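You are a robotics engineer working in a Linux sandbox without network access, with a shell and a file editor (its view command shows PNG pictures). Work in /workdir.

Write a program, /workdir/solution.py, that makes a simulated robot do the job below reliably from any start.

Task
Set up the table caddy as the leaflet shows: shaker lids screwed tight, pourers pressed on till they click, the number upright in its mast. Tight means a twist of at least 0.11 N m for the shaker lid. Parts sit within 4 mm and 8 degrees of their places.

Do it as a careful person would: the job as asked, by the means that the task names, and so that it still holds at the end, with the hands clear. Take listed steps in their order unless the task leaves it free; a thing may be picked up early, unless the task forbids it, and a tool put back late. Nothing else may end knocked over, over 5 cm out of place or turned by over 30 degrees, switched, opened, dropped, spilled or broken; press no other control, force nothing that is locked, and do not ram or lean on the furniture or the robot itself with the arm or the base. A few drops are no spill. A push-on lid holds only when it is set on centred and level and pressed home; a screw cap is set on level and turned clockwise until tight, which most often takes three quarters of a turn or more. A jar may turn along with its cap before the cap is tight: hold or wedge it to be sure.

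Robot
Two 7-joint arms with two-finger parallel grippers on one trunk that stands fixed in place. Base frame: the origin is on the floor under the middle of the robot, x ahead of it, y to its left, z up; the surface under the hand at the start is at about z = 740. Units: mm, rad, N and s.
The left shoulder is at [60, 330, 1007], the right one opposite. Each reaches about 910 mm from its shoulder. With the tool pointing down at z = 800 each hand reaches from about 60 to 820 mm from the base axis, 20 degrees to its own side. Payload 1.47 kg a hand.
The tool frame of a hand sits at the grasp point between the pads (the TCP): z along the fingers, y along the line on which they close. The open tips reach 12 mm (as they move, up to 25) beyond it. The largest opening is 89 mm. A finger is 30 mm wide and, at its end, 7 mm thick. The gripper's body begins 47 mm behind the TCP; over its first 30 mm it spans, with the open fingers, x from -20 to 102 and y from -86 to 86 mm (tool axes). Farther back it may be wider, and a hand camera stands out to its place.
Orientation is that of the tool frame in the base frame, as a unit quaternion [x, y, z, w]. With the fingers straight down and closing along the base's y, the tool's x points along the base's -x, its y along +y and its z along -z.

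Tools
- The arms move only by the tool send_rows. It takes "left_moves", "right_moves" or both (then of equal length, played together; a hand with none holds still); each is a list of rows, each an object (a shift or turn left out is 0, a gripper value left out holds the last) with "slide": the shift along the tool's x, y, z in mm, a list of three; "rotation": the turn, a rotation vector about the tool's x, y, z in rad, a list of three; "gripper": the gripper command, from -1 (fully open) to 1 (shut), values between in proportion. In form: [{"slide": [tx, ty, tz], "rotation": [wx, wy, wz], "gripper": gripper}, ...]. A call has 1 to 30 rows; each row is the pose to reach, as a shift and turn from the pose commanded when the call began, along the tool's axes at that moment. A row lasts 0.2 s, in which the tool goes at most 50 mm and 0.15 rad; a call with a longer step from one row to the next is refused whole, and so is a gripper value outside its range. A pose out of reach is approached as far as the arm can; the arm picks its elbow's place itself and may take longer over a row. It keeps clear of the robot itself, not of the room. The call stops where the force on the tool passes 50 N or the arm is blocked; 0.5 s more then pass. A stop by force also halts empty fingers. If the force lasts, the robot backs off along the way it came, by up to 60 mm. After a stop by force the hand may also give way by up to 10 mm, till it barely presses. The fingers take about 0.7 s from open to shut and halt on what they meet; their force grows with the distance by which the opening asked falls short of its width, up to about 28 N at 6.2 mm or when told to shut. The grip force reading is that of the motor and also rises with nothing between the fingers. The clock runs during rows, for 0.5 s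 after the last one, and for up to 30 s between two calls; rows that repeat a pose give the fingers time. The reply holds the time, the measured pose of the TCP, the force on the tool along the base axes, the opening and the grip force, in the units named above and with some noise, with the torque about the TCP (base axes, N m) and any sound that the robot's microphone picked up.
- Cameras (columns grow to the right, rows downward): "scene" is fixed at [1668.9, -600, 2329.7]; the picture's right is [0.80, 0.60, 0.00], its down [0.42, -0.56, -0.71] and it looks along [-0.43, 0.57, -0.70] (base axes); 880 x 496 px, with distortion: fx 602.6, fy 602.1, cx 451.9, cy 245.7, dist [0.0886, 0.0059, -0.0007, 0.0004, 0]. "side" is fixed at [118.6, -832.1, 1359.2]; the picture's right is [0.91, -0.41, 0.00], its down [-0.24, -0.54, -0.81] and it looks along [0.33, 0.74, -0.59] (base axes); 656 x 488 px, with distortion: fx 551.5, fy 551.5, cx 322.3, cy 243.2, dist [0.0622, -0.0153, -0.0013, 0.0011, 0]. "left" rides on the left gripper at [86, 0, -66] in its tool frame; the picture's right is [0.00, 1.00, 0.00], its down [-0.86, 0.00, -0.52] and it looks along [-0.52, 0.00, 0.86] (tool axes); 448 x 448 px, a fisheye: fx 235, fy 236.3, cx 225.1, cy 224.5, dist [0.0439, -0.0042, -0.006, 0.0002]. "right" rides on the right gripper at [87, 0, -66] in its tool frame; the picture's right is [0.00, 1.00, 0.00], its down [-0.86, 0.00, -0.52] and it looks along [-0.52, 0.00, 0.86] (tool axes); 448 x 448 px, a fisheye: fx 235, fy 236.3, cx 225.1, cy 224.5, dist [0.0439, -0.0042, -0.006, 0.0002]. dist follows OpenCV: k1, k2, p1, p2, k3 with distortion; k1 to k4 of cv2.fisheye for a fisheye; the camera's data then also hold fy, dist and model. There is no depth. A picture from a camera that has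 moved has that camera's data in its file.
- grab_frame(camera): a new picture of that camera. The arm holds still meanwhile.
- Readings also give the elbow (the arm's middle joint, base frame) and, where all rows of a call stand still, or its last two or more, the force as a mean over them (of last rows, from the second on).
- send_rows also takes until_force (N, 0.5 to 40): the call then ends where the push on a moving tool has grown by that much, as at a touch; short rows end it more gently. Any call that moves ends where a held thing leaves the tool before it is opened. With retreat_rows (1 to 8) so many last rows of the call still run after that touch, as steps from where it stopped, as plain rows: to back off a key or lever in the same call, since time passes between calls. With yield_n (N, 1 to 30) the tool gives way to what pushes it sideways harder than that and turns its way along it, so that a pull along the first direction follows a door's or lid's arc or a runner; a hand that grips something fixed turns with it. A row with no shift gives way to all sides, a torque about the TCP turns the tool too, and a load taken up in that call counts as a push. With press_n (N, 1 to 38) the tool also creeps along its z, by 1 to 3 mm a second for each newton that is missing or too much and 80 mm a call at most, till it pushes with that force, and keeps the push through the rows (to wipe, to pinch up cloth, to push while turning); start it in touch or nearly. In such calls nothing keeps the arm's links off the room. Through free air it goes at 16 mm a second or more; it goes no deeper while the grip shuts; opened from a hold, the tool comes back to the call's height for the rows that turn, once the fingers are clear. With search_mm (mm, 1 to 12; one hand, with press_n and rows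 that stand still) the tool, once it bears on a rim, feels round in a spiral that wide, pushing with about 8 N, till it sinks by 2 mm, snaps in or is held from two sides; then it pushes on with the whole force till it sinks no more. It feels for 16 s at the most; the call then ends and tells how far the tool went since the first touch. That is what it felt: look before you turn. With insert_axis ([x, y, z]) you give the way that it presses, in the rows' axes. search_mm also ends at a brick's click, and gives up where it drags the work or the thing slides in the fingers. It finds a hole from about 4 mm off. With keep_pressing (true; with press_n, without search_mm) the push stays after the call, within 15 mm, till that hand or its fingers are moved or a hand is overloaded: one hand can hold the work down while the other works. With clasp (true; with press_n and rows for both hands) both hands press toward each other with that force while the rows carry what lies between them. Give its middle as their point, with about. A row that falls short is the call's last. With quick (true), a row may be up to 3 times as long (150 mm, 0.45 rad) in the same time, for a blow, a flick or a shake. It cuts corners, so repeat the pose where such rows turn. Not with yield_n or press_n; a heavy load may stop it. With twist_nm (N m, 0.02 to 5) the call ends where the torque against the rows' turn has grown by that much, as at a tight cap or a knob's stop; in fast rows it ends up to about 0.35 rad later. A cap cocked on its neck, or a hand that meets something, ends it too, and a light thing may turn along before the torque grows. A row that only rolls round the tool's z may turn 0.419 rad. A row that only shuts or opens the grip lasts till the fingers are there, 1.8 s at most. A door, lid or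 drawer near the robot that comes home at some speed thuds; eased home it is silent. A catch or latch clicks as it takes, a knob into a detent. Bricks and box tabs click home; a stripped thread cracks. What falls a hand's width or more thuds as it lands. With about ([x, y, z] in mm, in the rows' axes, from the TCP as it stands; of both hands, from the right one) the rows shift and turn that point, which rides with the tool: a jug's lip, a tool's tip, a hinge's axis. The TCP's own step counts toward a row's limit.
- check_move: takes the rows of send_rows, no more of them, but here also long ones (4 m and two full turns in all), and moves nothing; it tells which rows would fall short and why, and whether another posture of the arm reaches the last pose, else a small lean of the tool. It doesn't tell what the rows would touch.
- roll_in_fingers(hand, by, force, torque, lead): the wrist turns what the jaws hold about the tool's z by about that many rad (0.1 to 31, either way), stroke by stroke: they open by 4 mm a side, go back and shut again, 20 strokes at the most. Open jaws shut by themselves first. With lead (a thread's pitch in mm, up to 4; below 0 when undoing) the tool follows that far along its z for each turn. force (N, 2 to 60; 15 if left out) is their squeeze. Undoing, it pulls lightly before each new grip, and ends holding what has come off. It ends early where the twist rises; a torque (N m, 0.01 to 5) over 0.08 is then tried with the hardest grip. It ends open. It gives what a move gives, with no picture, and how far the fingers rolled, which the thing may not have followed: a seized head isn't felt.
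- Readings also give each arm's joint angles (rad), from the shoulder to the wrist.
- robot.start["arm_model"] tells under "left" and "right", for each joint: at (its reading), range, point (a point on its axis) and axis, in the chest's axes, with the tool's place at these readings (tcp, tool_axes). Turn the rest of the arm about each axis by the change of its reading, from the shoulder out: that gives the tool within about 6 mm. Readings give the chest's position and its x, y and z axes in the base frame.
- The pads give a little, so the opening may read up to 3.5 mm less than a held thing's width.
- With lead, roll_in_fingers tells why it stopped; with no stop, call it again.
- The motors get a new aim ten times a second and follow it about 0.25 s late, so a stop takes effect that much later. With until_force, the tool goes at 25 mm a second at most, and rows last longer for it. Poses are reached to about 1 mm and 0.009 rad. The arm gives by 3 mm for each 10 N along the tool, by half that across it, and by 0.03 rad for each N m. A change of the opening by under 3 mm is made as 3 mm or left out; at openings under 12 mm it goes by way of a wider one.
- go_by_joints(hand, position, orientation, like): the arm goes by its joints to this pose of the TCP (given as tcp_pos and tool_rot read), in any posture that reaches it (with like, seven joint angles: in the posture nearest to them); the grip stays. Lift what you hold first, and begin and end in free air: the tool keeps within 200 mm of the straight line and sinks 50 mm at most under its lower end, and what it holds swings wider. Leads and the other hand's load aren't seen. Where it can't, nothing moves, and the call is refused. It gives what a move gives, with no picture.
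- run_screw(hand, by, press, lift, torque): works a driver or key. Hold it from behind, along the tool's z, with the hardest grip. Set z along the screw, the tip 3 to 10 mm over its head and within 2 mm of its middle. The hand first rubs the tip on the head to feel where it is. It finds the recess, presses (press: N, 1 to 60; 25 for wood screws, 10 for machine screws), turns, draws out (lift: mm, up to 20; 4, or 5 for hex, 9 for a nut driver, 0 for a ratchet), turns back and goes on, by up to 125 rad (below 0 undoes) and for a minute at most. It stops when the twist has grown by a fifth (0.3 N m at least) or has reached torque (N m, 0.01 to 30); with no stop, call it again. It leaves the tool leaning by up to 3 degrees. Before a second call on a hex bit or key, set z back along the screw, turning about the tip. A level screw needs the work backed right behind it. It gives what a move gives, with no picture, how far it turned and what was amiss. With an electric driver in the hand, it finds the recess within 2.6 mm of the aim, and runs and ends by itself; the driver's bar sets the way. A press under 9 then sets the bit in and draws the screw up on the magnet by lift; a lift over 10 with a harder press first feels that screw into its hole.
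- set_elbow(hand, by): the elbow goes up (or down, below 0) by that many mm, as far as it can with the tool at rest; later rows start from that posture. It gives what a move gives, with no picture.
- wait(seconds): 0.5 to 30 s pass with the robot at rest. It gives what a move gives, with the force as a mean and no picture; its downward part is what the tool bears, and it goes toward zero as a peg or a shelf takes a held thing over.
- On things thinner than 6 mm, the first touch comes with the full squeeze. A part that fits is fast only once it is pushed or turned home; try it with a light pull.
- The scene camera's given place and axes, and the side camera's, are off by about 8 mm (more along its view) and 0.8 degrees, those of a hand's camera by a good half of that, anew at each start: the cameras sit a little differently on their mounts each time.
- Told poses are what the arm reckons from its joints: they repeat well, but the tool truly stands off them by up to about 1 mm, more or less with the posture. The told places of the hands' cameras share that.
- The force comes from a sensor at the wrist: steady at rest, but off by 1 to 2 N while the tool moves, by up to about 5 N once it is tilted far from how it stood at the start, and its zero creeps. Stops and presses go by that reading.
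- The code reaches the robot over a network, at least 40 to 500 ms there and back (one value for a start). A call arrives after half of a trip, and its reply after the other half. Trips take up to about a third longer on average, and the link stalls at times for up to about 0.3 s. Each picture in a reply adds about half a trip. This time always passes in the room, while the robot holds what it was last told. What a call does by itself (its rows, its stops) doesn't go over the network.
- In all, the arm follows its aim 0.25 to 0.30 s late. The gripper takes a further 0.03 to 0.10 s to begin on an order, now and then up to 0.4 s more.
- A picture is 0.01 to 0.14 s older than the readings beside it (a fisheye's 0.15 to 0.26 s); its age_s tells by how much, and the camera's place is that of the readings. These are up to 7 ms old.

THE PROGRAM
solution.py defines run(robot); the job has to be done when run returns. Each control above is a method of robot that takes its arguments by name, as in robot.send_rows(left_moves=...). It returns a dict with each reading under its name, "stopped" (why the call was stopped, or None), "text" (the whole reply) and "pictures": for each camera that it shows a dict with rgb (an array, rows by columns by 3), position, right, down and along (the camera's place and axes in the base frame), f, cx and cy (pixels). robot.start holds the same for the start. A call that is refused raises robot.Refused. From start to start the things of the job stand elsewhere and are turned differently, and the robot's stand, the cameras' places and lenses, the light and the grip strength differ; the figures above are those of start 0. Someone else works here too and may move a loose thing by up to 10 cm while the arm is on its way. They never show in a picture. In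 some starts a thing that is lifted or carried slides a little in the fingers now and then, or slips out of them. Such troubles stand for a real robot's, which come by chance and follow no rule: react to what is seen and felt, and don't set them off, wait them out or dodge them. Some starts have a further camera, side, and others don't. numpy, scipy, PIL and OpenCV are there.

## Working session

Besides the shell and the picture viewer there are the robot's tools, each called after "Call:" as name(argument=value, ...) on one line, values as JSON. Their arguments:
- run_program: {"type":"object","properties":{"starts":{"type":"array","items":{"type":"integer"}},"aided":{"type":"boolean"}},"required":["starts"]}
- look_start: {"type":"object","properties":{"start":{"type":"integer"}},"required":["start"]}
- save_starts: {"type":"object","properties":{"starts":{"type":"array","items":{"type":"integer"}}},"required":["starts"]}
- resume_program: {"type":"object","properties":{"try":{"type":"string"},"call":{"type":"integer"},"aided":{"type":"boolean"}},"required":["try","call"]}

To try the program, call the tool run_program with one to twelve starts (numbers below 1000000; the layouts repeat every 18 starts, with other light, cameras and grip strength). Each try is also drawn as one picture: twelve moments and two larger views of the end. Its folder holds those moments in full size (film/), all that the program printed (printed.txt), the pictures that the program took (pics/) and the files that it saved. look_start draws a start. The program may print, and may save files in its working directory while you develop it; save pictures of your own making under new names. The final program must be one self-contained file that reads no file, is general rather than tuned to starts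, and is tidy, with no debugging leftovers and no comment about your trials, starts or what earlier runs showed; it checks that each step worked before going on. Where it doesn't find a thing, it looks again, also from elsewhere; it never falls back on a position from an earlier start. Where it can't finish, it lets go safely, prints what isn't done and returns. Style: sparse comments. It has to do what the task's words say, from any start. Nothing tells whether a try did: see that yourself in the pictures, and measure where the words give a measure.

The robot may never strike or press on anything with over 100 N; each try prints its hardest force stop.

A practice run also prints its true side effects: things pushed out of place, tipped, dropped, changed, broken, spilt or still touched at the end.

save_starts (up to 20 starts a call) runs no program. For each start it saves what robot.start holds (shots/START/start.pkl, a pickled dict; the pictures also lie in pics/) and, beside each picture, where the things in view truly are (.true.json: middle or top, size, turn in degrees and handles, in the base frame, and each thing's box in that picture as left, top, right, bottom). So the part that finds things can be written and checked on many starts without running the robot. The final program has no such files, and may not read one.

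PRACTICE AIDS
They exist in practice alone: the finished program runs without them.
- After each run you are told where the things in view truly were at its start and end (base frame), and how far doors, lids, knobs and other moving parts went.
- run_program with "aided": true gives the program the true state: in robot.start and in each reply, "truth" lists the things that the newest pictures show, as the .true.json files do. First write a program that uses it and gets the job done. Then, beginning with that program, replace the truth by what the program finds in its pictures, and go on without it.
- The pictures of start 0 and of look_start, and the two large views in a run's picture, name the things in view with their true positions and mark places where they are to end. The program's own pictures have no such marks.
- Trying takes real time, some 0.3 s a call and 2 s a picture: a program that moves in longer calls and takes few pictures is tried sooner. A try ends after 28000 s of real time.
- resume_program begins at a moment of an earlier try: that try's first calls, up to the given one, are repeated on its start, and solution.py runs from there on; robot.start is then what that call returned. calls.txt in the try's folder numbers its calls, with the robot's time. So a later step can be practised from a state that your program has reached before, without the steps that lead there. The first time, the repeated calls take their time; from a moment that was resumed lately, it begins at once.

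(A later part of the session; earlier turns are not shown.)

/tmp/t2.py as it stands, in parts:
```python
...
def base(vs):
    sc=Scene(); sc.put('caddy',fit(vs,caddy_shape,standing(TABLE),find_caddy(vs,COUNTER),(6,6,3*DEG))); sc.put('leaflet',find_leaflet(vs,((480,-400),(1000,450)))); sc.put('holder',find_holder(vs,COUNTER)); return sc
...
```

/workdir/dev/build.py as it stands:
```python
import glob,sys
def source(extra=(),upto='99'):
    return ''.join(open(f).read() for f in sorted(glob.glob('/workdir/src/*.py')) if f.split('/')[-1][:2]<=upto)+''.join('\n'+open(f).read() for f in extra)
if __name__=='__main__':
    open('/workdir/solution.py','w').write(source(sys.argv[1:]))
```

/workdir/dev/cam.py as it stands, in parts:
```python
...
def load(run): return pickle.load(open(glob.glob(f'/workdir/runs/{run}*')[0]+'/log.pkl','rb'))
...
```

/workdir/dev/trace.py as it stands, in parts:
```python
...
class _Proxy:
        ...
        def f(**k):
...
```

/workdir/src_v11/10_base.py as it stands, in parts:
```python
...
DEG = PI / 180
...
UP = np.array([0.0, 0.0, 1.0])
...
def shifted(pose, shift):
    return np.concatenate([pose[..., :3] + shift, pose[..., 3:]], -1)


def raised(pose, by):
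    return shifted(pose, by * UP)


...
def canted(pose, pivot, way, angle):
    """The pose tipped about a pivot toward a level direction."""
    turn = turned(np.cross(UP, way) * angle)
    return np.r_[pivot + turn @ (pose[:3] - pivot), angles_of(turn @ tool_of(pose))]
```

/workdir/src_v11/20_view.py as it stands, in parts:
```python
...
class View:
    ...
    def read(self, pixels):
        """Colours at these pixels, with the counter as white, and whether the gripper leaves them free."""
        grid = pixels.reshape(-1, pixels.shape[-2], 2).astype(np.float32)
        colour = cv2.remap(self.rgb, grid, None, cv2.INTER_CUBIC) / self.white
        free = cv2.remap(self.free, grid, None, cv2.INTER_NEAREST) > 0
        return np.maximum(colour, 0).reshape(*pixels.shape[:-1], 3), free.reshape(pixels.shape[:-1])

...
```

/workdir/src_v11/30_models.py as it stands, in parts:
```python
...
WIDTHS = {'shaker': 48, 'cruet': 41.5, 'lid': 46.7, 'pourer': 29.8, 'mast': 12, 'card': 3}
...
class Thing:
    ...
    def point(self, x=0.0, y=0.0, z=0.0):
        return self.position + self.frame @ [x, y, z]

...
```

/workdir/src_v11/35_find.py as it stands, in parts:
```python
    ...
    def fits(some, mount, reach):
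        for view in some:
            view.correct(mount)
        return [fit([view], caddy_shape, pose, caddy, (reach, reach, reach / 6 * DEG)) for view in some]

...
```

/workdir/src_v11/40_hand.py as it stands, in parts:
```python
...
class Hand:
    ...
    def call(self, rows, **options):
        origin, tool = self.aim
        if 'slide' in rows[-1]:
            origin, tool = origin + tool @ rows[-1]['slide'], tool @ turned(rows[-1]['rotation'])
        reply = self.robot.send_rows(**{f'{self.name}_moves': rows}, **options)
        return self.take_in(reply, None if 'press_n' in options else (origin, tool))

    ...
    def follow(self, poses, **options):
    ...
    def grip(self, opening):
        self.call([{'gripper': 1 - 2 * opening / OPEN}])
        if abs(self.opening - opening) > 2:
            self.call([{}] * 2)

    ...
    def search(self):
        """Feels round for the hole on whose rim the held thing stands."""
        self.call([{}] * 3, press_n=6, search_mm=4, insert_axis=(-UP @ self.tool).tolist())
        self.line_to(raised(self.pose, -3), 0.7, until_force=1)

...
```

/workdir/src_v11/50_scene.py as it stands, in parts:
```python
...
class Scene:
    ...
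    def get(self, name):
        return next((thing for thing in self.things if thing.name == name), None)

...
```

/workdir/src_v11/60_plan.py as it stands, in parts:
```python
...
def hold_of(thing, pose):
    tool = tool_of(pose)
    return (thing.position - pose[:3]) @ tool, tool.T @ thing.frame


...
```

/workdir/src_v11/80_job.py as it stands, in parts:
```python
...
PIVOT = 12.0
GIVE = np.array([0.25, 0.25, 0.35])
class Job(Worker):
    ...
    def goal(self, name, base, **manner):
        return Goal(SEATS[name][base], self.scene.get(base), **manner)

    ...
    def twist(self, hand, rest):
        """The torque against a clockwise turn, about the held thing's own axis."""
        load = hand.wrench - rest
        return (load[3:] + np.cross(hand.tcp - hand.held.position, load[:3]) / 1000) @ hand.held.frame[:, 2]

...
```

```bash
cd /workdir && cat src/10_base.py src/30_models.py
```

```text
"""Sets up the table caddy: shakers, lids, cruets, pourers, mast and number card.

Lengths are in mm, angles in rad.  A tool pose is (x, y, z, yaw, lean): yaw is the way in which the
hand camera stands out and lean tips the fingers toward that side.  The jaws close level, unless a
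sixth value banks the tool.
"""
from dataclasses import dataclass, replace
from itertools import product

import cv2
import numpy as np
from scipy import ndimage
from scipy.optimize import least_squares
from scipy.spatial.transform import Rotation

PI = np.pi
DEG = PI / 180
TABLE = 740.0
COUNTER, BACK = ((190, 980), (-720, 480)), ((480, 1000), (-400, 450))
OPEN = 88.8
UP = np.array([0.0, 0.0, 1.0])
YAWS = np.arange(-180, 180, 10) * DEG


class Trouble(Exception):
    """A step did not work out and may be tried again."""


class Lost(Trouble):
    def __init__(self, thing):
        super().__init__(f'the {thing.name} is not where it was')


def wrap(angle, period=2 * PI):
    return (angle + period / 2) % period - period / 2


def heading(yaw):
    return np.stack([np.cos(yaw), np.sin(yaw), np.zeros_like(yaw)], -1)


def axes(yaw, lean=0.0, bank=0.0):
    """Tool axes as columns; works on arrays too."""
    yaw, lean, bank = (np.asarray(angle, float)[..., None] for angle in np.broadcast_arrays(yaw, lean, bank))
    ahead, right = heading(yaw[..., 0]), heading(yaw[..., 0] - PI / 2)
    right, up = np.cos(bank) * right - np.sin(bank) * UP, np.cos(bank) * UP + np.sin(bank) * right
    return np.stack([np.cos(lean) * ahead + np.sin(lean) * up, right, np.sin(lean) * ahead - np.cos(lean) * up], -1)


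def tool_of(poses):
    return axes(*np.moveaxis(poses[..., 3:], -1, 0))


def angles_of(tool):
    return np.array([np.arctan2(tool[0, 1], -tool[1, 1]), np.arctan2(tool[2, 0], -tool[2, 2]), -np.arcsin(tool[2, 1])])


def spin(yaw):
    return np.stack([heading(yaw), heading(yaw + PI / 2), UP], -1)


def turned(vector):
    return Rotation.from_rotvec(vector).as_matrix()


def shifted(pose, shift):
    return np.concatenate([pose[..., :3] + shift, pose[..., 3:]], -1)


def raised(pose, by):
    return shifted(pose, by * UP)


def stacked(poses, lifts):
    return poses[:, None] + np.outer(lifts, [0, 0, 1, 0, 0])


def canted(pose, pivot, way, angle):
    """The pose tipped about a pivot toward a level direction."""
    turn = turned(np.cross(UP, way) * angle)
    return np.r_[pivot + turn @ (pose[:3] - pivot), angles_of(turn @ tool_of(pose))]


# ---------------------------------------------------------------- shapes, each as the edges seen from an eye

CADDY_TOP = TABLE + 32
WELLS = {'cheese': (-68, -35), 'chili': (0, -35), 'herbs': (68, -35), 'oil': (-68, 37), 'vinegar': (68, 37)}
SHAKERS, CRUETS = ('cheese', 'chili', 'herbs'), ('oil', 'vinegar')
JARS, ROUND, FLAT = ('shaker', 'cruet'), ('shaker', 'cruet', 'pourer'), ('mast', 'card')
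SOCKET = (0, 37)
# Where a part can sit: on what, and where its foot then is.
SEATS = {**{jar: {'caddy': (*well, 8)} for jar, well in WELLS.items()},
         'lid': dict.fromkeys(SHAKERS, (0, 0, 62)), 'pourer': dict.fromkeys(CRUETS, (0, 0, 94)),
         'mast': {'holder': (-45, 0, 5), 'caddy': (*SOCKET, 8)}, 'card': {'holder': (40, 0, 5), 'mast': (0, 0, 128)}}
CADDY_RIM = np.vstack([oblong(210, 140, 32, step=5), oblong(21, 13, 32, SOCKET)]
                      + [ring(25 if jar in SHAKERS else 22, 32, well, 4) for jar, well in WELLS.items()])
LID_HOLES = np.vstack([np.zeros(3), 10.5 * heading(np.arange(8) * PI / 4)]) + 18.3 * UP


def facing(edges, eye, side=1):
    return edges[side * np.einsum('ni,ni->n', np.cross(edges[:, 1], UP), eye - edges[:, 0]) > 0]


def silhouette(corners, eye, step=2.0):
    """Outline of the convex body with these corners."""
    rays = corners - eye
    along = rays.mean(0) / np.linalg.norm(rays.mean(0))
    across = np.linalg.svd(along[None])[2][1:]
    order = cv2.convexHull((rays @ across.T / (rays @ along)[:, None]).astype(np.float32), returnPoints=False)[:, 0]
    return np.vstack([line(a, b, step) for a, b in zip(corners[order], corners[np.roll(order, -1)])])


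def round_body(*profile):
    return np.vstack([ring(radius, z)[:, 0] for radius, z in profile])


def block(length, width, low, high):
    return np.array([(a * length / 2, b * width / 2, z) for a in (-1, 1) for b in (-1, 1) for z in (low, high)])


def flanks(profile, eye):
    edges = silhouette(round_body(*profile), eye)
    return edges[np.abs(edges[:, 1, 2]) > 0.3]


LID_BODY = round_body((23.5, 0), (23.5, 13), (22, 16), (15, 18))
CAP_TOP = 19.7
CAP_BODY = round_body((14.8, 0), (14.8, 15.6), (9.3, CAP_TOP))
LABELS = {'shaker': (24.15, 22, 50), 'cruet': (21.15, 33.6, 67.6)}
FILLINGS = {'shaker': round_body((21.5, 4), (21.2, 52), (18.2, 63), (18, 66.5)),
            'cruet': round_body((18.5, 3.5), (18.7, 71.5), (12, 82.5))}


def caddy_shape(eye):
    return np.vstack([CADDY_RIM, facing(oblong(210, 140, step=10), eye)])


def label_shape(eye, kind):
    radius, low, high = LABELS[kind]
    borders = [facing(ring(radius, z, step=2), eye) for z in (low, high)]
    return np.vstack(borders + [flanks([(radius, low), (radius, high)], eye)])


def shaker_shape(eye):
    return np.vstack([ring(18.35, 66.5, step=1.5), label_shape(eye, 'shaker')])


def cruet_shape(eye):
    shoulder = [facing(ring(21, 71), eye, -1)] if eye[2] > 83 + 2 * np.hypot(*eye[:2]) else []
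    return np.vstack([ring(12.5, 83, step=1.5), label_shape(eye, 'cruet')] + shoulder)


def lying_jar_shape(eye, kind):
    _, low, high = LABELS[kind]
    filling = silhouette(FILLINGS[kind], eye)
    return np.vstack([filling[(filling[:, 0, 2] < low - 1) | (filling[:, 0, 2] > high + 1)], label_shape(eye, kind)])


def lid_shape(eye):
    return np.vstack([ring(2.3, hole[2], hole[:2]) for hole in LID_HOLES] + [silhouette(LID_BODY, eye, 3)])


def cup_shape(eye):
    """A lid that is not upright."""
    rim = [ring(22.5, step=3)] if eye[2] < 0 else []
    return np.vstack(rim + [silhouette(LID_BODY, eye, 3)])


def pourer_shape(eye):
    return np.vstack([silhouette(CAP_BODY, eye), flanks([(3.2, 24), (2.1, 42)], eye)])


def end_edges(eye, x, width, heights):
    """The short edges across a flat thing's near end, densely, as they alone tell where it is along its length."""
    in_sight, x = abs(eye[0]) > x + 2 * abs(eye[1]), np.copysign(x, eye[0])
    return [line((x, -width / 2, z), (x, width / 2, z), width / 9) for z in heights if in_sight]


def mast_shape(eye):
    post = np.vstack([silhouette(block(20, 12, 0, 123), eye, 3), *end_edges(eye, 10, 10, [0])])
    rays = eye - post[:, 0]
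    by_head = post[:, 0] + rays * (141 - post[:, 0, 2:]) / np.maximum(rays[:, 2:], 1)
    slot = [oblong(62, 4, 141, step=2)] if eye[2] > 141 + 2 * abs(eye[1]) else []
    return np.vstack([silhouette(block(68, 12, 123, 141), eye), *end_edges(eye, 34, 10, (123, 141)), *slot,
                      post[(post[:, 0, 2] < 121) & (np.abs(by_head[:, :2]) > (34, 6)).any(1)]])


def card_shape(eye):
    return np.vstack([silhouette(block(60, 3, 0, 62), eye), *end_edges(eye, 30, 2, (0, 62))])


def holder_shape(eye):
    return np.vstack([oblong(160, 50, 22, step=4), facing(oblong(160, 50, step=8), eye)])


def standing(z, yaw=0.0):
    return lambda v: (np.array([v[0], v[1], z]), spin(v[2] if len(v) > 2 else yaw))


def resting(kind, pitch=0):
    """A part on the counter: the place of its grip point and its yaw."""
    def pose(values):
        yaw = values[2] if len(values) > 2 else 0.0
        frame = spin(yaw + PI / 2) @ turned([pitch * DEG, 0, 0]) if pitch else spin(yaw)
        foot = values[:2] - GRIP_HEIGHT[kind] * frame[:2, 2]
        return np.r_[foot, TABLE + RESTS[kind][pitch]], frame
    return pose


def leaflet_shape(eye):
    return oblong(420, 300.7, step=8)[..., [0, 2, 1]] + [(0, 0, 150.3), (0, 0, 0)]


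def leaning(values):
    """The leaflet's face: the middle of its lower edge and the way it runs."""
    return np.array([*values[:2], TABLE]), spin(values[2]) @ turned([-28.2 * DEG, 0, 0])


SHAPES = {'caddy': caddy_shape, 'shaker': shaker_shape, 'cruet': cruet_shape, 'lid': lid_shape, 'pourer': pourer_shape,
          'mast': mast_shape, 'card': card_shape, 'holder': holder_shape, 'leaflet': leaflet_shape}
# Upright prisms in a thing's own axes: half length, half width, corner radius, bottom, top.
SOLIDS = {'caddy': [(105, 70, 0, 0, 32)], 'shaker': [(24, 24, 24, 0, 57), (21, 21, 21, 57, 74)],
          'cruet': [(21, 21, 21, 0, 85), (13, 13, 13, 85, 107)], 'lid': [(23.5, 23.5, 23.5, 0, 18)],
          'pourer': [(15, 15, 15, 0, 19), (3, 3, 3, 19, 42)], 'mast': [(10, 6, 0, 0, 123), (34, 6, 0, 123, 141)],
          'card': [(30, 1.5, 0, 0, 62)], 'holder': [(80, 25, 0, 0, 22)], 'leaflet': [(210, 40, 0, -50, 301)],
          'shelf': [(300, 900, 0, 85, 135), (220, 900, 0, 135, 700)], 'cabinet': [(225, 350, 0, -50, 190)],
          'hand': [(90, 90, 90, -20, 300)]}
WIDTHS = {'shaker': 48, 'cruet': 41.5, 'lid': 46.7, 'pourer': 29.8, 'mast': 12, 'card': 3}
GRIP_HEIGHT = {'shaker': 51, 'cruet': 70, 'lid': 7, 'pourer': 8, 'mast': 130, 'card': 48}
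# How a part can rest: the angle of its axis from the upright in degrees, and the height of its foot then.
RESTS = {'shaker': {0: 0, 90: 24}, 'cruet': {0: 0, 90: 21}, 'lid': {0: 0, 90: 23.5, 180: 18.3},
         'pourer': {0: 0, 90: 15, 115: 20.2}, 'mast': {0: 0, 90: 6}, 'card': {0: 0, 90: 1.5}}


def shape_of(kind, pitch):
    if pitch and kind in JARS:
        return lambda eye: lying_jar_shape(eye, kind)
    return cup_shape if pitch and kind == 'lid' else SHAPES[kind]


@dataclass(eq=False)
class Thing:
    name: str
    kind: str
    position: np.ndarray
    frame: np.ndarray
    base: object = None
    closed: bool = False

    @property
    def pitch(self):
        """The angle of the rest that is nearest to how it is now."""
        return max(RESTS.get(self.kind, [0]), key=lambda pitch: -abs(np.cos(pitch * DEG) - self.frame[2, 2]))

    @property
    def seated(self):
        return bool(self.base) and self.base.kind != 'holder'

    @property
    def lying(self):
        return 0 < self.pitch < 180

    @property
    def yaw(self):
        way = self.frame[:, 2 if self.lying else 0]
        return np.arctan2(way[1], way[0])

    @property
    def width(self):
        """Between the jaws; a flat thing that lies is gripped by its ends."""
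        return 2 * SOLIDS[self.kind][-1][0] if self.kind in FLAT and self.lying else WIDTHS[self.kind]

    @property
    def sway(self):
        """The offset of the grip of a thing that leans sideways in its slot; the shutting jaws set it upright."""
        across = heading(self.yaw + PI / 2)
        return GRIP_HEIGHT[self.kind] * (self.frame[:, 2] @ across) * across

    @property
    def jaws(self):
        return min(self.width + (24 if self.kind in FLAT else 19) + 2 * np.linalg.norm(self.sway), OPEN)

    def point(self, x=0.0, y=0.0, z=0.0):
        return self.position + self.frame @ [x, y, z]

    def distance(self, points):
        local = (points - self.point(y=40 if self.kind == 'leaflet' else 0)) @ self.frame
        x, y, z = np.abs(local[..., 0]), np.abs(local[..., 1]), local[..., 2]
        distances = [beyond(beyond(x - length + radius, y - width + radius) - radius, np.maximum(low - z, z - high))
                     for length, width, radius, low, high in SOLIDS[self.kind]]
        return np.min(distances, 0)


def beyond(a, b):
    return np.sqrt(np.maximum(a, 0) ** 2 + np.maximum(b, 0) ** 2) + np.minimum(np.maximum(a, b), 0)
```

```bash
cd /workdir && cat > dev/cants.py <<'E'
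import re,glob,sys,pickle,numpy as np
rows=[]
for d in sorted(glob.glob('/workdir/runs/0*')):
    n=int(d.split('/')[-1][:3])
    if n<int(sys.argv[1]): continue
    try: L=open(d+'/notes.txt').read().split('\n'); F=pickle.load(open(d+'/fits.pkl','rb'))
    except Exception: continue
    jar=None; cur=None; cad=None
    for l in L:
        m=re.search(r'fit (\d+) caddy',l)
        if m and int(m[1])<len(F): cad=F[int(m[1])]
        if '== screw_lid' in l: jar=l.split()[-1]
        if '== tighten' in l: T=dict(run=d.split('/')[-1],jar=jar,draws=[],cad=cad); rows.append(T); cur=None
        elif '== draw_tight' in l: cur=dict(p=[],tw=[]); T['draws'].append(cur)
        elif '==' in l or 'TROUBLE' in l: cur=None
        elif cur is not None:
            m=re.search(r'> [lr] 3 +\[([^\]]*)\] (\S+) (\S+)',l)
            if m: cur['p'].append([*map(float,m[1].split()),float(m[2]),float(m[3])])
            m=re.search(r'twist (\S+)$',l)
            if m: cur['tw'].append(float(m[1]))
out=[]
for T in rows:
    if not T['draws'] or T['cad'] is None: continue
    D=T['draws'][0]; p=np.array(D['p'])
    if len(p)<4: continue
    way=p[3,:2]-p[0,:2]; way/=np.linalg.norm(way); inward=way@T['cad']['frame'][:2,1]
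    ang=(np.degrees(np.arctan2(way[1],way[0]))-p[0,3]+180)%360-180
    out.append((T['run'],T['jar'],round(inward),round(ang),[round(max(D['tw'] or [0]),2) for D in T['draws']],len(T['draws'][-1]['tw'])))
for w in 1,-1:
    o=[x for x in out if x[2]==w]; print('inward' if w==1 else 'outward',len(o),'draws',np.bincount([len(x[4]) for x in o]))
    for x in o:
        if len(x[4])>2: print('  ',*x)
    for a in range(0,180,30):
        oo=[x for x in o if a<=x[3]%180<a+30]; print('   ang',a,len(oo),np.bincount([min(len(x[4]),5) for x in oo]))
E
python3 dev/cants.py 36
```

```text
inward 128 draws [  0 118   8   1   0   0   0   0   0   0   1]
   036_start102 herbs 1 50 [0.12, 0.1, 0.08, 0.08, 0.09, 0.1, 0.09, 0.09, 0.17, 0.19] 3
   044_start174 chili 1 -107 [0.07, 0.06, 0.19] 4
   ang 0 1 [0 1]
   ang 30 33 [ 0 32  0  0  0  1]
   ang 60 89 [ 0 81  7  1]
   ang 90 5 [0 4 1]
   ang 120 0 []
   ang 150 0 []
outward 86 draws [ 0 69 10  1  1  0  1  2  0  0  0  1  0  0  0  0  0  0  1]
   036_start110 chili -1 -115 [0.04, 0.02, 0.03, 0.19] 10
   038_start119 herbs -1 -95 [0.09, 0.07, 0, 0, 0, 0, 0] 0
   043_start170 cheese -1 59 [0.1, 0.07, 0.09, 0.09, 0.07, 0.2] 4
   044_start165 cheese -1 44 [0.08, 0.17, 0.28] 2
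   044_start169 herbs -1 72 [0.18, 0.1, 0.05, 0.1, 0.04, 0.04, 0.05, 0.02, 0.03, 0.07, 0.02] 11
   063_start204 herbs -1 83 [0.13, 0.09, 0.12, 0.11, 0.1, 0.09, 0.12, 0.08, 0.11, 0.11, 0.07, 0.09, 0.1, 0.08, 0.1, 0.09, 0.1, 0.1] 11
   063_start205 herbs -1 68 [0.13, 0.15, 0.09, 0.08, 0.12, 0.07, 0.2] 8
   ang 0 0 []
   ang 30 14 [ 0 10  2  1  0  1]
   ang 60 70 [ 0 57  8  0  1  4]
   ang 90 2 [0 2]
   ang 120 0 []
   ang 150 0 []
```

```bash
cd /workdir && cut -c1-300 /tmp/x.py | head -60; cat src/40_hand.py; grep calibrate runs/063_start204/notes.txt
```

```text
def _run(robot):
    global ATTEMPTS, calibrate
    ATTEMPTS=4
    job=Job(robot); sc=job.scene; sc.corner=np.array([218.,-540,740])
    for h,m in zip(job.hands,([-1.8,0.4,-9.7,-0.6,-0.1,0.1],[1.8,4.0,-0.4,0,-0.2,-0.5])): h.mount=np.array(m)
    mounts=[h.mount for h in job.hands]
    def calibrate(views): return mounts.pop(0)
    sc.things=[Thing(n,k,np.array(p),np.array(f)) for n,k,p,f in THINGS]
    for n in SHAKERS: sc.get(n).base=sc.get('caddy')
    for n in FLAT: sc.get(n).base=sc.get('holder')
    for t in sc.loose('lid'): t.base=min(map(sc.get,SHAKERS),key=lambda j:np.linalg.norm(j.position-t.position)); t.base.closed=True
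    sc.things.append(Thing('lid','lid',*resting('lid',0)(np.r_[313,-70,0.])))
    steps=Job.steps; Job.steps=lambda s:[x for x in steps(s) if 'lid tight on the herbs' in x[0]]
    sink=Job.sink
    Job.sink=lambda s,h,p,f,by=3.,step=2.5: sink(s,h,p,f,by,step)+(5 if by==0 else 0)
    hf=Job.holds_fast
    def holds(s,h,free):
        r=hf(s,h,free); note('holds',r,free); Job.sink=sink; return r
    Job.holds_fast=holds
    job.attempt(job.screw_lid,'herbs')
    job.work()
THINGS= [('caddy', 'caddy', [496.9, -47.7, 740.0], [[0.023, -0.9997, 0.0], [0.9997, 0.023, 0.0], [0.0, 0.0, 1.0]]), ('shelf', 'shelf', [1028.0, 10.0, 740.0], [[1.0, 0.0, 0.0], [0.0, 1.0, 0.0], [0.0, 0.0, 1.0]]), ('cabinet', 'cabinet', [-2.0, -910.0, 740.0], [[1.0, 0.0, 0.0], [0.0, 1.0, 0.0], [0.0, 0


# ---------------------------------------------------------------- an arm with its gripper

UPPER_ARM, FOREARM = 297.7, 351.2


def gripper_balls(opening):
    """Centres and radii of balls that cover the gripper, in tool axes."""
    finger = ([(x, 3.7, z, 4) for x in (-11, 0, 11) for z in (-4, -11)]
              + [(x, 6.5, z, 7) for x in (-8, 8) for z in (-19, -30)]
              + [(x, 12, -42, 12) for x in (-4, 4)] + [(0, 26, -62, 17)])
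    body = ([(0, y, -64, 21) for y in (-30, 0, 30)] + [(0, y, -100, 38) for y in (-22, 22)]
            + [(0, 0, z, 46) for z in (-135, -172, -210, -247)] + [(-42, 0, -118, 26)]
            + [(84, y, -66, 21) for y in (-10, 10)] + [(72, 0, -95, 22), (52, 0, -125, 26)])
    return np.array([(x, side * (opening / 2 + y), fingertip(opening) + z, radius)
                     for x, y, z, radius in finger for side in (-1, 1)] + body)


def load_balls(kind, hold):
    """Points that cover a held thing, as balls in tool axes."""
    points = np.vstack([ring(radius, z, step=12) if radius else oblong(2 * length, 2 * width, z, step=12)
                        for length, width, radius, low, high in SOLIDS[kind] for z in (low, (low + high) / 2)])[:, 0]
    return np.c_[hold[0] + points @ hold[1].T, np.zeros(len(points))]


def unit(vectors):
    return vectors / (np.linalg.norm(vectors, axis=-1, keepdims=True) + 1e-9)


def dot(a, b):
    return (a * b).sum(-1)


def between(start, end, step=40.0, turn=0.13):
    """Evenly spaced poses after start, up to end."""
    start, end = np.asarray(start, float), np.asarray(end, float)
    count = int(max(np.linalg.norm(end[:3] - start[:3]) / step, np.linalg.norm(end[3:] - start[3:]) / turn)) + 1
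    return list(np.linspace(start, end, count + 1)[1:])


class Hand:
    def __init__(self, robot, name):
        self.robot, self.name, self.reply = robot, name, robot.start
        self.side = 1 if name == 'left' else -1
        self.shoulder = np.array(robot.start['chest position']) + [60, 330 * self.side, 0]
        self.mount, self.tint = np.zeros(6), None
        self.held, self.hold, self.first_hold, self.picked = None, None, None, None
        self.aim, self.clicks, self.misses = (self.tcp, self.tool), 0, []

    def reading(self, key):
        return np.array(self.reply[f'{self.name}_{key}'], float)

    @property
    def tcp(self):
        return self.reading('tcp_pos')

    @property
    def tool(self):
        return Rotation.from_quat(self.reading('tool_rot')).as_matrix()

    @property
    def opening(self):
        return float(np.clip(self.reading('grip_width'), 0, OPEN))

    @property
    def force(self):
        return self.reading('mean force' if f'{self.name}_mean force' in self.reply else 'ft_force')

    @property
    def wrench(self):
        return np.r_[self.force, self.reading('wrist_torque')]

    @property
    def pose(self):
        return np.r_[self.tcp, angles_of(self.tool)[:2]]

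    @property
    def roll(self):
        return self.side * self.reading('joint angles')[6]

    def rows(self, poses):
        origin, tool = self.aim
        rows, last = [], np.zeros(3)
        for pose in poses:
            turn = Rotation.from_matrix(tool.T @ tool_of(pose)).as_rotvec()
            last = min(turn, turn - 2 * PI * unit(turn), key=lambda vector: np.linalg.norm(vector - last))
            rows.append({'slide': ((pose[:3] - origin) @ tool).tolist(), 'rotation': last.tolist()})
        return rows

    def call(self, rows, **options):
        origin, tool = self.aim
        if 'slide' in rows[-1]:
            origin, tool = origin + tool @ rows[-1]['slide'], tool @ turned(rows[-1]['rotation'])
        reply = self.robot.send_rows(**{f'{self.name}_moves': rows}, **options)
        return self.take_in(reply, None if 'press_n' in options else (origin, tool))

    def swing(self, pose):
        """Goes by the joints to a pose nearby, so that the elbow stays up and the shoulder does not wind."""
        _, bend, roll, forearm = self.posture(pose)
        wrist, tool = forearm[0] - self.shoulder, tool_of(pose)
        elbow = wrist + FOREARM * unit(forearm[1] - forearm[0])
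        pan, tilt = np.arctan2(wrist[1], wrist[0]), np.arctan2(elbow[:2] @ unit(wrist[:2]), elbow[2])
        fold = np.arccos(0.999 * unit(elbow) @ unit(wrist - elbow))
        like = np.array([-self.side * pan, tilt - 0.18, 0, fold + 0.45, 0, bend, self.side * roll])
        try:
            reply = self.robot.go_by_joints(hand=self.name, position=pose[:3].tolist(), like=like.tolist(),
                                            orientation=Rotation.from_matrix(tool).as_quat().tolist())
        except self.robot.Refused:
            return self.line_to(pose)
        return self.take_in(reply, (pose[:3], tool))

    def take_in(self, reply, aim):
        """Notes the outcome of a move; returns why it was stopped, if it was."""
        self.reply, stopped = reply, reply['stopped'] or ''
        short = stopped or any('out of reach' in key for key in reply)
        self.aim = aim if aim and not short else (self.tcp, self.tool)
        self.clicks += 'snap' in str(self.reply.get('heard'))
        if self.held:
            thing = self.held
            thing.position, thing.frame = self.tcp + self.tool @ self.hold[0], self.tool @ self.hold[1]
            if 'left the tool' in stopped:
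                self.reply = self.robot.wait(seconds=1)
            if self.opening < 1:
                self.held = None
                raise Trouble(f'the {thing.name} slipped out of the hand')
        return stopped

    def follow(self, poses, **options):
        for first in range(0, len(poses), 20):
            part = list(poses[first:first + 20])
            stopped = self.call(self.rows(part + part[-1:] * 2), **options)
            if stopped:
                return stopped
            if np.linalg.norm(self.aim[0] - part[-1][:3]) > 8 or np.abs(self.aim[1] - tool_of(part[-1])).max() > 0.08:
                return 'out of reach'
        return None

    def near(self, pose):
        """The present pose, with its yaw counted from the side of this one."""
        here = self.pose
        here[3] = pose[3] + wrap(here[3] - pose[3])
        return here

    def line_to(self, pose, step=30.0, **options):
        start = np.r_[self.near(pose), angles_of(self.tool)[2]]
        return self.follow(between(start, np.r_[pose, 0], step), **options)

    def expect_free(self, stopped, goal):
        if stopped:
            self.misses.append(goal)
            raise Trouble(f'the {self.name} hand was stopped: {stopped}')

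    def move(self, pose, step=30.0, **options):
        self.expect_free(self.line_to(pose, step, **options), pose)

    def grip(self, opening):
        self.call([{'gripper': 1 - 2 * opening / OPEN}])
        if abs(self.opening - opening) > 2:
            self.call([{}] * 2)

    def check_grip(self):
        if self.opening < self.held.width - 4.2:
            raise Trouble(f'the {self.held.name} has slid in the fingers')

    def search(self):
        """Feels round for the hole on whose rim the held thing stands."""
        self.call([{}] * 3, press_n=6, search_mm=4, insert_axis=(-UP @ self.tool).tolist())
        self.line_to(raised(self.pose, -3), 0.7, until_force=1)

    def look(self):
        if np.linalg.norm(self.aim[0] - self.tcp) > 1.2:
            self.aim = self.tcp, self.tool
        picture = self.robot.grab_frame(camera=self.name)['pictures'][self.name]
        view = View(picture, self.tcp, self.tool, self.opening, self.mount)
        view.balance(np.median(unit(view.counter_colours()), 0) if self.tint is None else self.tint)
        return view

    def calibrate(self, views):
        tint = np.median(unit(np.vstack([view.counter_colours() for view in views])), 0)
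        for view in views:
            view.balance(tint)
        self.mount, self.tint = calibrate(views), tint

    def posture(self, poses):
        """With the elbow up: the room to spare toward full reach and toward both shoulders, the bend of the wrist,
        the roll of the last joint and balls along the forearm."""
        tool = tool_of(poses)
        along = tool[..., 2]
        flange = poses[..., :3] - 247 * along - self.shoulder
        outward = unit(flange - dot(flange, along)[..., None] * along)
        wrist = flange - 76 * outward
        stretch = np.linalg.norm(wrist, axis=-1)
        corner = np.arccos(np.clip((stretch ** 2 + FOREARM ** 2 - UPPER_ARM ** 2) / (2 * FOREARM * stretch), -1, 1))
        bend = np.arctan2(-dot(wrist, along), dot(wrist, outward)) + 77.25 * DEG - corner
        roll = np.arctan2(dot(outward, tool[..., 1]), dot(outward, tool[..., 0]))
        back = unit(-wrist)
        forearm = np.cos(corner)[..., None] * back + np.sin(corner)[..., None] * unit(UP - back[..., 2:] * back)
        apart = np.hypot(flange[..., 0], flange[..., 1] + 660 * self.side)
        spare = np.min([UPPER_ARM + FOREARM - stretch, stretch - 163, apart - 195], 0)
        return spare, bend, roll, self.shoulder + wrist[..., None, :] + forearm[..., None, :] * [[0], [70], [140]]

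    def strain(self, poses):
        """How awkward poses are for the arm, or near to one that failed; infinite where they are out of its reach."""
        spare, bend, roll, _ = self.posture(poses)
        cost = (3 * np.exp(-np.maximum(spare, 0) / 25) + 6 * np.maximum(0.65 - bend, 0) + 3 * np.maximum(bend - 2.1, 0)
                + 1.5 * np.maximum(np.abs(roll) - 1.6, 0) ** 2)
        for miss in self.misses:
            off = poses[..., :5] - miss
            off = np.concatenate([off[..., :3] / 60, wrap(off[..., 3:]) / (0.7, 0.35)], -1)
            cost = cost + 4 * np.exp(-dot(off, off))
        return np.where((spare > 6) & (bend > 0.25) & (bend < 2.7) & (np.abs(roll) < 2.8), cost, np.inf)

    def gaps(self, poses, things, opening, load=None):
        """For each pose, how far the hand and its load stay from each thing and, last, from the counter."""
        balls = gripper_balls(opening) if load is None else np.vstack([gripper_balls(opening), load])
        centres = poses[..., None, :3] + np.einsum('...ij,nj->...ni', tool_of(poses), balls[:, :3])
        centres = np.concatenate([centres, self.posture(poses)[3]], -2).astype(np.float32)
        radii = np.r_[balls[:, 3], 55, 55, 55]
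        return np.stack([(thing.distance(centres) - radii).min(-1) for thing in things]
                        + [(centres[..., 2] - radii).min(-1) - TABLE], -1)

    def routes(self, start, goal, things, opening, load, margin, roll=None):
        """Ways from start to goal that rise over all things in between, the best first."""
        found, least = [], min(self.posture(start)[0] - 5, 0)
        roll = self.posture(start)[2] if roll is None else roll
        for turn, level in product((0, -2 * PI, 2 * PI), (False, True)):
            end = np.r_[goal[:3], start[3] + wrap(goal[3] - start[3]) + turn, goal[4]]
            stops = [start, end]
            if level:
                stops[1:1] = [np.r_[0.8 * a[:3] + 0.2 * b[:3], a[3], 0] for a, b in ((start, end), (end, start))]
            straight = np.array([start] + [pose for a, b in zip(stops, stops[1:]) for pose in between(a, b, 28)])
            share = np.linspace(0, 1, len(straight))
            for pull in (0, 70, 150, 240):
                path = straight - np.outer(np.sin(PI * share) * pull, [1, 0, 0, 0, 0])
                rolls = np.unwrap(self.posture(path)[2])
                rolls += roll + wrap(rolls[0] - roll) - rolls[0]
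                wound = np.abs(rolls).max() > max(2.9, abs(rolls[0]) + 0.05)
                if wound or path[:, 0].min() < min(start[0], goal[0], 280) - 1:
                    continue
                lifts = np.arange(0, 300, 12.0)
                tight = self.gaps(stacked(path, lifts), things, opening, load).min(-1) < margin
                floor = path[:, 2] + np.where(tight, lifts + 12, 0).max(1)
                floor = (floor - 14 * np.maximum(np.abs(share - share[:, None]) * (len(share) - 1) - 2, 0)).max(1)
                path[:, 2] = np.minimum(np.maximum.accumulate(floor), np.maximum.accumulate(floor[::-1])[::-1])
                spare, bend, _, _ = self.posture(path)
                if not tight[:, -1].any() and spare.min() > least and bend.min() > min(0.15, bend[0] - 0.02):
                    strain = 60 * np.exp(-spare.min() / 20) + 60 * max(0.4 - bend.min(), 0)
                    found.append((path[:, 2].mean() + 0.25 * pull + 20 * level + strain, path))
                    if path[:, 2].max() < max(start[2], goal[2]) + 60 and strain < 14:
                        break
        return [path for _, path in sorted(found, key=lambda entry: entry[0])]

    def route(self, goal, things, load):
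        for margin in 32 if self.held else 40, 22, 14:
            paths = self.routes(self.pose, goal, things, self.opening, load, margin, self.roll)
            if paths:
                return paths[0]
        return None

    def back_out(self, things, load):
        """Goes to a pose nearby from which the arm can rise freely."""
        start = self.pose
        ends = np.array([shifted(start, far * heading(way) + up * UP) + [0, 0, 0, 0, lean]
                         for far, way, up, lean in product((50, 120), YAWS[::3], (0, 50), (0, -start[4]))])
        lines = np.linspace(start, ends, 7, axis=1)
        room = self.gaps(lines, things, self.opening, load).min(-1)
        costs = self.strain(lines[:, -1]) + self.strain(raised(lines[:, -1], 120)) - np.minimum(room[:, -1], 30) / 10
        costs[room[:, 1:].min(1) < min(room[0, 0], 10) - 1] = np.inf
        if np.isfinite(costs).any():
            self.line_to(ends[costs.argmin()], 10, until_force=12)

    def travel(self, goal, things):
        """Goes to a pose: straight up, across above everything on the way, and straight down."""
        load = load_balls(self.held.kind, self.hold) if self.held else None
        path = self.route(goal, things, load)
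        if path is None:
            self.back_out(things, load)
            path = self.route(goal, things, load)
        if path is None:
            self.misses.append(goal)
            raise Trouble(f'the {self.name} hand has no way there')
        if path[0, 2] > self.tcp[2] + 4:
            stopped = self.line_to(path[0])
            self.expect_free(self.swing(path[0]) if stopped == 'out of reach' else stopped, goal)
        for leg in np.array_split(path[1:], (len(path) + 3) // 5):
            self.expect_free(self.swing(leg[-1]), goal)
        if path[-1, 2] > goal[2] + 1:
            self.move(goal, 30 if path[-1, 2] > goal[2] + 150 else 5, until_force=12)
[39 49s] calibrate [-3.5  6.4  0.4  0.6  1.2 -0.1]
[70 90s] calibrate [-0.3 -0.5 -1.5 -0.8  0.4 -0.6]
```

```bash
cd /workdir && cat src/60_plan.py; cat dev/ed.py
```

```text
# ---------------------------------------------------------------- choosing hand and grasp

LEANS = np.array([0, 8, 16, 24, 32, -8, -16]) * DEG
HOVER = {'shaker': 55, 'cruet': 70, 'lid': 45, 'pourer': 50, 'mast': 45, 'card': 45}


@dataclass
class Goal:
    """Where a thing is to go: the place of its foot in a base's axes (or on the counter), and how it may be turned."""
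    foot: np.ndarray
    base: object = None
    turns: tuple = ()
    pitch: int = 0
    rise: float = 15.0
    back: float = 0.0
    sweep: int = 0

    @property
    def place(self):
        return self.base.point(*self.foot) if self.base else self.foot

    def yaws(self, hold):
        """The hand's yaws that give the thing one of its turns."""
        if not self.turns:
            return YAWS
        way = axes(0.0, self.lean(hold)) @ hold[1][:, 2 if self.pitch else 0]
        return np.array(self.turns) + (self.base.yaw if self.base else 0) - np.arctan2(way[1], way[0])

    def lean(self, hold):
        upright = np.arctan2(hold[1][0, 2], -hold[1][2, 2])
        return min(wrap(upright + self.pitch * DEG), wrap(upright - self.pitch * DEG), key=abs)

    def pose(self, hold, yaw):
        yaw, lean = np.broadcast_arrays(yaw, self.lean(hold))
        return np.concatenate([self.place - axes(yaw, lean) @ hold[0], yaw[..., None], lean[..., None]], -1)

    def lookout(self, pose):
        """From where the hand sees both its load and the goal."""
        return shifted(pose, (self.rise + self.back / 2) * UP - self.back * heading(pose[..., 3]))


def grasp(thing, yaw, lean):
    """The tool's pose for gripping a thing; for low things the fingers' lower corners just clear the counter."""
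    point = thing.point(z=GRIP_HEIGHT[thing.kind]) - thing.sway
    across, along = 0.0, {'shaker': 4, 'cruet': 4, 'mast': 9, 'card': 13}.get(thing.kind)
    if along is None or thing.pitch:
        pitch, slant = thing.pitch, lean
        if thing.kind == 'lid' and thing.lying:
            pitch, slant = 0, lean - np.copysign(PI / 2, lean)
        height = RESTS[thing.kind][pitch] + GRIP_HEIGHT[thing.kind] * np.cos(pitch * DEG)
        across = -7 * np.clip(slant / (25 * DEG), -1, 1)
        room = height - min(1.5, height / 3) - (15 - abs(across)) * abs(np.sin(slant))
        along = max(fingertip(thing.width) - room / np.cos(slant), 4)
    yaw, lean = np.broadcast_arrays(yaw, lean)
    return np.concatenate([point - axes(yaw, lean) @ [across, 0, along], yaw[..., None], lean[..., None]], -1)


def pressing(point, yaw, lean):
    """The tool's pose with the lowest edge of the fingertips across a point."""
    place = point - axes(yaw, lean) @ [-15 * np.sign(lean), 0, fingertip(13)]
    return np.stack(np.broadcast_arrays(*np.moveaxis(place, -1, 0), yaw, lean), -1)


def hold_of(thing, pose):
    tool = tool_of(pose)
    return (thing.position - pose[:3]) @ tool, tool.T @ thing.frame


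def crowding(gaps):
    things, counter = gaps[..., :-1], gaps[..., -1]
    return np.where((things.min(-1) > 2.5) & (counter > 0), 8 * np.exp(-np.maximum(things, 0) / 6).sum(-1), np.inf)


def pick_costs(hand, poses, opening, hover, things):
    levels = stacked(poses, [0, 25, hover + 25])
    return hand.strain(levels).max(1) + crowding(hand.gaps(levels, things, opening)).max(1)


def set_costs(hand, width, hold, goal, things):
    """Cost of each of the goal's yaws; with a sweep, of turning on clockwise by so many steps at least."""
    poses = goal.pose(hold, goal.yaws(hold))
    levels = np.stack([poses, raised(poses, 25), raised(poses, goal.rise + 25), goal.lookout(poses)], 1)
    others = [thing for thing in things if thing is not goal.base or thing.kind in ('caddy', 'holder')]
    strain, crowded = hand.strain(levels), crowding(hand.gaps(levels, others, width + 13))
    costs = strain.max(1) + crowded.max(1)
    if goal.sweep:
        rolls, seated = hand.posture(poses)[2], strain[:, :2].max(1) + crowded[:, :2].max(1)
        onward = [np.where(np.abs(rolls - np.roll(rolls, k)) < PI, np.roll(seated, k), np.inf)
                  for k in range(2 * goal.sweep)]
        costs = np.maximum(costs, np.minimum(np.max(onward, 0), np.max(onward[:goal.sweep + 1], 0) + 2.5))
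    return costs


def grasp_ways(thing, goal):
    """Leans and yaws at which a thing may be gripped.  A quarter turn is made by leaning one way, then the other;
    of the things that lie, only a pourer goes straight to its seat."""
    turn = thing.pitch - goal.pitch
    if turn > 90 or turn and goal.base and thing.kind != 'pourer':
        return []
    on_end = not thing.lying and thing.kind not in FLAT
    if turn == 90:
        leans = (48, 55, 62) + (-28, -35) * (thing.lying and not goal.base)
        ways = [(lean * DEG, PI * (lean > 0)) for lean in leans]
    else:
        ways = product(LEANS, [0]) if on_end else product(np.r_[LEANS, -24 * DEG], (0, PI))
    return [(lean, YAWS if on_end else np.array([thing.yaw + side])) for lean, side in ways]


@dataclass
class Move:
    cost: float
    thing: Thing
    hand: Hand
    yaw: float
    lean: float
    set_yaw: float


def moves(hands, thing, goal, things):
    """All ways of taking a thing to a goal with one grasp, the best first."""
    found = []
    for hand in hands:
        for lean, yaws in grasp_ways(thing, goal):
            poses = grasp(thing, yaws, lean)
            picks = pick_costs(hand, poses, thing.jaws, HOVER[thing.kind], things)
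            picks += abs(lean) * (1 if thing.pitch or thing.kind == 'pourer' else 3) + 2 * (lean < -25 * DEG)
            if np.isfinite(picks).any():
                hold = hold_of(thing, poses[0])
                ends = goal.yaws(hold)
                costs = picks[:, None] + set_costs(hand, thing.width, hold, goal, things)
                costs += 0.2 * np.abs(wrap(yaws[:, None] - ends))
                for pick in np.argsort(costs.min(1))[:9:4]:
                    found.append(Move(costs[pick].min(), thing, hand, yaws[pick], lean, ends[costs[pick].argmin()]))
    return sorted((move for move in found if np.isfinite(move.cost)), key=lambda move: move.cost)


def pushes(hands, thing, things, inland):
    """Ways of pushing a thing to a roomy place with shut fingers, as (cost, hand, start, end), the best first."""
    middle, found = thing.point(z=SOLIDS[thing.kind][0][4] / 2), []
    tip = np.r_[middle[:2], max(middle[2] - 4, TABLE + 3)]
    things = [other for other in things if other.distance(middle) < 450]
    for way, length in product(YAWS, (60, 110, 170)):
        ahead = heading(way)
        track = middle + np.outer(np.linspace(0, length, 12), ahead)
        track[-1, 2] = TABLE + 12
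        room = np.min([other.distance(track) for other in things], 0)
        if room.min() < min(room[0], WIDTHS[thing.kind] / 2) - 3 or room[-1] < 35 or inland(track[-1]) < 40:
            continue
        gain = min(room[-1], 90) / 15 - max(track[-1, 0] - 600, 0) / 40
        for hand, lean, aside in product(hands, np.array([0, 24, 45, -24]) * DEG, (-5, 5)):
            course = tip + aside * heading(way + PI / 2) + np.outer(np.linspace(-30, length - 25, 5), ahead)
            poses = pressing(course[:, None], way + YAWS[::3], lean)
            poses = poses[:, np.isfinite(hand.strain(poses).max(0))]
            costs = hand.strain(poses).max(0) + crowding(hand.gaps(poses, things, 0)).max(0) - gain
            for back in (0, 12, 25, 50) if np.isfinite(costs).any() else ():
                starts = shifted(poses[0], -back * ahead)
                total = costs + pick_costs(hand, starts, 0, 50, things + [thing]) + (length + back) / 80
                found.append((total.min(), hand, starts[total.argmin()], poses[-1, total.argmin()]))
    return sorted((push for push in found if np.isfinite(push[0])), key=lambda push: push[0])
def sub(p,a,b,new):
    p='/workdir/'+p; s=open(p).read(); i=s.index(a); j=s.index(b,i) if b else len(s); open(p,'w').write(s[:i]+new+s[j:])
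def rep(p,a,b):
    p='/workdir/'+p; s=open(p).read(); assert s.count(a)==1,(p,a,s.count(a)); open(p,'w').write(s.replace(a,b))
B,V,FI,MO,FD,H,S,P,M,J,T='src/10_base.py src/20_view.py src/25_fit.py src/30_models.py src/35_find.py src/40_hand.py src/50_scene.py src/60_plan.py src/70_moves.py src/80_job.py dev/trace.py'.split()
```

```bash
cd /workdir && cat > dev/mkcant.py <<'E'
import sys,re,pickle,glob,numpy as np
run,jar=sys.argv[1:3]; d=glob.glob(f'/workdir/runs/{run}*')[0]
L=open(d+'/notes.txt').read().split('\n'); F=pickle.load(open(d+'/fits.pkl','rb')); on=False
for l in L:
    if f'== screw_lid {jar}' in l: on=True
    m=re.search(rf'fit (\d+) {jar}',l)
    if m: f=F[int(m[1])]
    if on and '== draw_tight' in l: call=int(l.split()[0][1:])-1; hand=l.split()[4]; break
things=[(n,k,np.round(p,1).tolist(),np.round(fr,4).tolist()) for n,k,p,fr in f['things']+[(f['name'],f['kind'],f['position'],f['frame'])]]
open('/tmp/c.py','w').write(f'JAR={jar!r}; HAND={hand!r}\nTHINGS={things!r}\n'); print('resume at',call)
E
cat > dev/x7.py <<'E'
def _run(robot):
    job=Job(robot); sc=job.scene
    sc.things=[Thing(n,k,np.array(p),np.array(f)) for n,k,p,f in THINGS]
    hand=job.hands[HAND=='right']; goal=job.goal('lid',JAR,rise=22,back=40,sweep=4)
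    lid=Thing('lid','lid',goal.place,np.eye(3)); hand.hold=hold=hold_of(lid,hand.pose); yaw=hand.pose[3]
    across=sc.get('caddy').frame[:,1]; pivot=goal.base.point(z=PIVOT)
    for sign,cant,press,side in VARIANTS:
        way=sign*across; hand.follow([goal.pose(hold,yaw)]); rest=hand.wrench
        hand.call([{'gripper': 1}] + hand.rows([raised(goal.pose(hold,yaw), -1.0)] * 2)); hand.held=lid
        poses=[goal.pose(hold,a) for a in yaw-np.arange(12)*3*DEG]; shift=np.zeros(3); M=[];T=[];Z=[]
        for share,pose in [(s,poses[0]) for s in (0.35,0.65,0.85,1)]+[(1,p) for p in poses]:
            if hand.follow([shifted(canted(pose,pivot,way,share*cant*DEG),shift)]): print('stopped'); break
            load=hand.wrench-rest; M.append((load[3:]+np.cross(hand.tcp-pivot,load[:3])/1000)@np.cross(way,UP)); T.append(job.twist(hand,rest))
            if T[-1]>0.3: break
            excess=hand.force-rest[:3]-press*UP+side*way
            shift=np.clip(shift+np.clip(GIVE*excess,-1.5,1.5),[-8,-8,-5],[8,8,4])
        print(sign,cant,press,side,'shift %.1f %.1f'%(shift@way,shift[2]),'\n M',*['%.0f'%(100*m) for m in M],'\n T',*['%.0f'%(100*m) for m in T])
        pose=pose+[0,0,0,2*DEG,0]
        hand.follow([shifted(canted(pose,pivot,way,part*share*cant*DEG),part*shift) for part in np.linspace(1,0,6)])
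        print(' after',hand.force-rest[:3])
        hand.held=None; hand.grip(WIDTHS['lid']+13); hand.follow([goal.pose(hold,a) for a in np.linspace(pose[3],yaw,6)])
E
python3 dev/mkcant.py 063_start204 herbs; echo "VARIANTS=[(-1,11,3.5,4.5),(1,11,3.5,4.5),(-1,11,9,2),(1,11,9,2),(1,14,9,2),(-1,14,9,2)]" > /tmp/v.py; python3 dev/build.py dev/trace.py /tmp/c.py /tmp/v.py dev/x7.py
```

```text
resume at 354
```

Call:
resume_program(try="063_start204", call=354)

```text
start 204: the program ran to its end; ended at 770 s after 105 calls; force stops 0; side effects: none; picture: runs/064_start204/film.png
truly, at the start (base frame, mm): table caddy middle [641.0, -28.0, 756.0], turned -88.0 degrees; cheese shaker middle [436.0, 6.0, 777.0], turned -124.0 degrees; chili shaker middle [651.0, 210.0, 777.0], turned -128.0 degrees; herb shaker middle [488.0, 218.0, 777.0], turned -85.0 degrees; oil cruet middle [484.0, 112.0, 793.0], turned 174.0 degrees; vinegar cruet middle [627.0, 303.0, 793.0], turned 180.0 degrees; number mast middle [697.0, -199.0, 815.0], turned -98.0 degrees; table number card middle [685.0, -283.0, 776.0], turned -98.0 degrees; shaker lid middle [578.0, -369.0, 749.0], turned 10.0 degrees; shaker lid middle [474.0, -254.0, 749.0], turned -98.0 degrees; shaker lid middle [471.0, -138.0, 749.0], turned 103.0 degrees; pourer middle [403.0, -180.0, 755.0], turned 169.0 degrees; pourer middle [554.0, -276.0, 755.0], turned -174.0 degrees; number holder middle [691.0, -244.0, 751.0], turned -98.0 degrees; pump knob middle [590.0, 435.0, 751.0], turned -90.0 degrees; portion collar middle [490.0, 480.0, 746.0], turned -90.0 degrees
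truly, at the end (base frame, mm): table caddy middle [640.0, -32.0, 756.0], turned -89.0 degrees; cheese shaker middle [603.0, 36.0, 785.0], turned 49.0 degrees; chili shaker middle [604.0, -32.0, 785.0], turned -171.0 degrees; herb shaker middle [606.0, -101.0, 785.0], turned 156.0 degrees; oil cruet middle [484.0, 112.0, 793.0], turned 174.0 degrees; vinegar cruet middle [627.0, 303.0, 793.0], turned 180.0 degrees; number mast middle [697.0, -199.0, 815.0], turned -98.0 degrees; table number card middle [685.0, -283.0, 776.0], turned -98.0 degrees; shaker lid middle [604.0, -32.0, 819.0], turned -174.0 degrees; shaker lid middle [606.0, -101.0, 819.0], turned 53.0 degrees; shaker lid middle [603.0, 36.0, 819.0], turned 167.0 degrees; pourer middle [403.0, -180.0, 755.0], turned 169.0 degrees; pourer middle [554.0, -276.0, 755.0], turned -174.0 degrees; number holder middle [691.0, -244.0, 751.0], turned -98.0 degrees; caddy leaflet middle [853.0, 46.0, 873.0], turned -89.0 degrees; portion collar middle [490.0, 480.0, 746.0], turned -90.0 degrees
-1 11 3.5 4.5 shift 6.5 0.3 
 M 3 10 41 43 45 46 43 43 42 48 41 39 42 37 34 42 
 T 1 0 4 4 4 11 10 10 10 10 5 11 12 14 9 11
 after [-5.  -0.6  2.1]
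1 11 3.5 4.5 shift -0.5 -0.8 
 M 42 43 41 61 53 45 40 53 
 T 1 6 1 6 10 17 24 31
 after [ 0.8 -1.6 -0.3]
-1 11 9 2 shift -2.2 -4.9 
 M 13 23 33 52 39 27 38 36 41 34 20 17 21 26 41 42 
 T 0 1 4 5 6 9 13 23 20 14 7 7 14 25 28 34
 after [ 3.3 -0.5 -0.1]
1 11 9 2 shift -3.8 -3.8 
 M 17 24 60 66 48 37 36 37 43 29 25 21 24 21 28 38 
 T 1 -1 1 1 6 11 15 18 25 18 10 5 10 17 20 28
 after [-0.1  0.  -1.1]
1 14 9 2 shift -6.4 -2.2 
 M 20 45 84 78 55 45 46 58 47 
 T -3 -3 -6 -3 1 9 13 24 33
 after [-2.2 -0.4  0. ]
-1 14 9 2 shift -2.5 -4.9 
 M 15 31 61 69 68 64 52 53 61 60 
 T -1 2 1 4 6 13 18 26 30 34
 after [0.9 0.8 0.3]
```

```bash
cd /workdir; echo "VARIANTS=[(-1,12,9,2.5),(-1,11,3.5,2),(-1,11,9,4.5),(-1,12,12,3),(-1,11,3.5,4.5),(-1,13,7,2),(1,12,9,2.5)]" > /tmp/v.py; python3 dev/build.py dev/trace.py /tmp/c.py /tmp/v.py dev/x7.py
```

```text
(no output)
```

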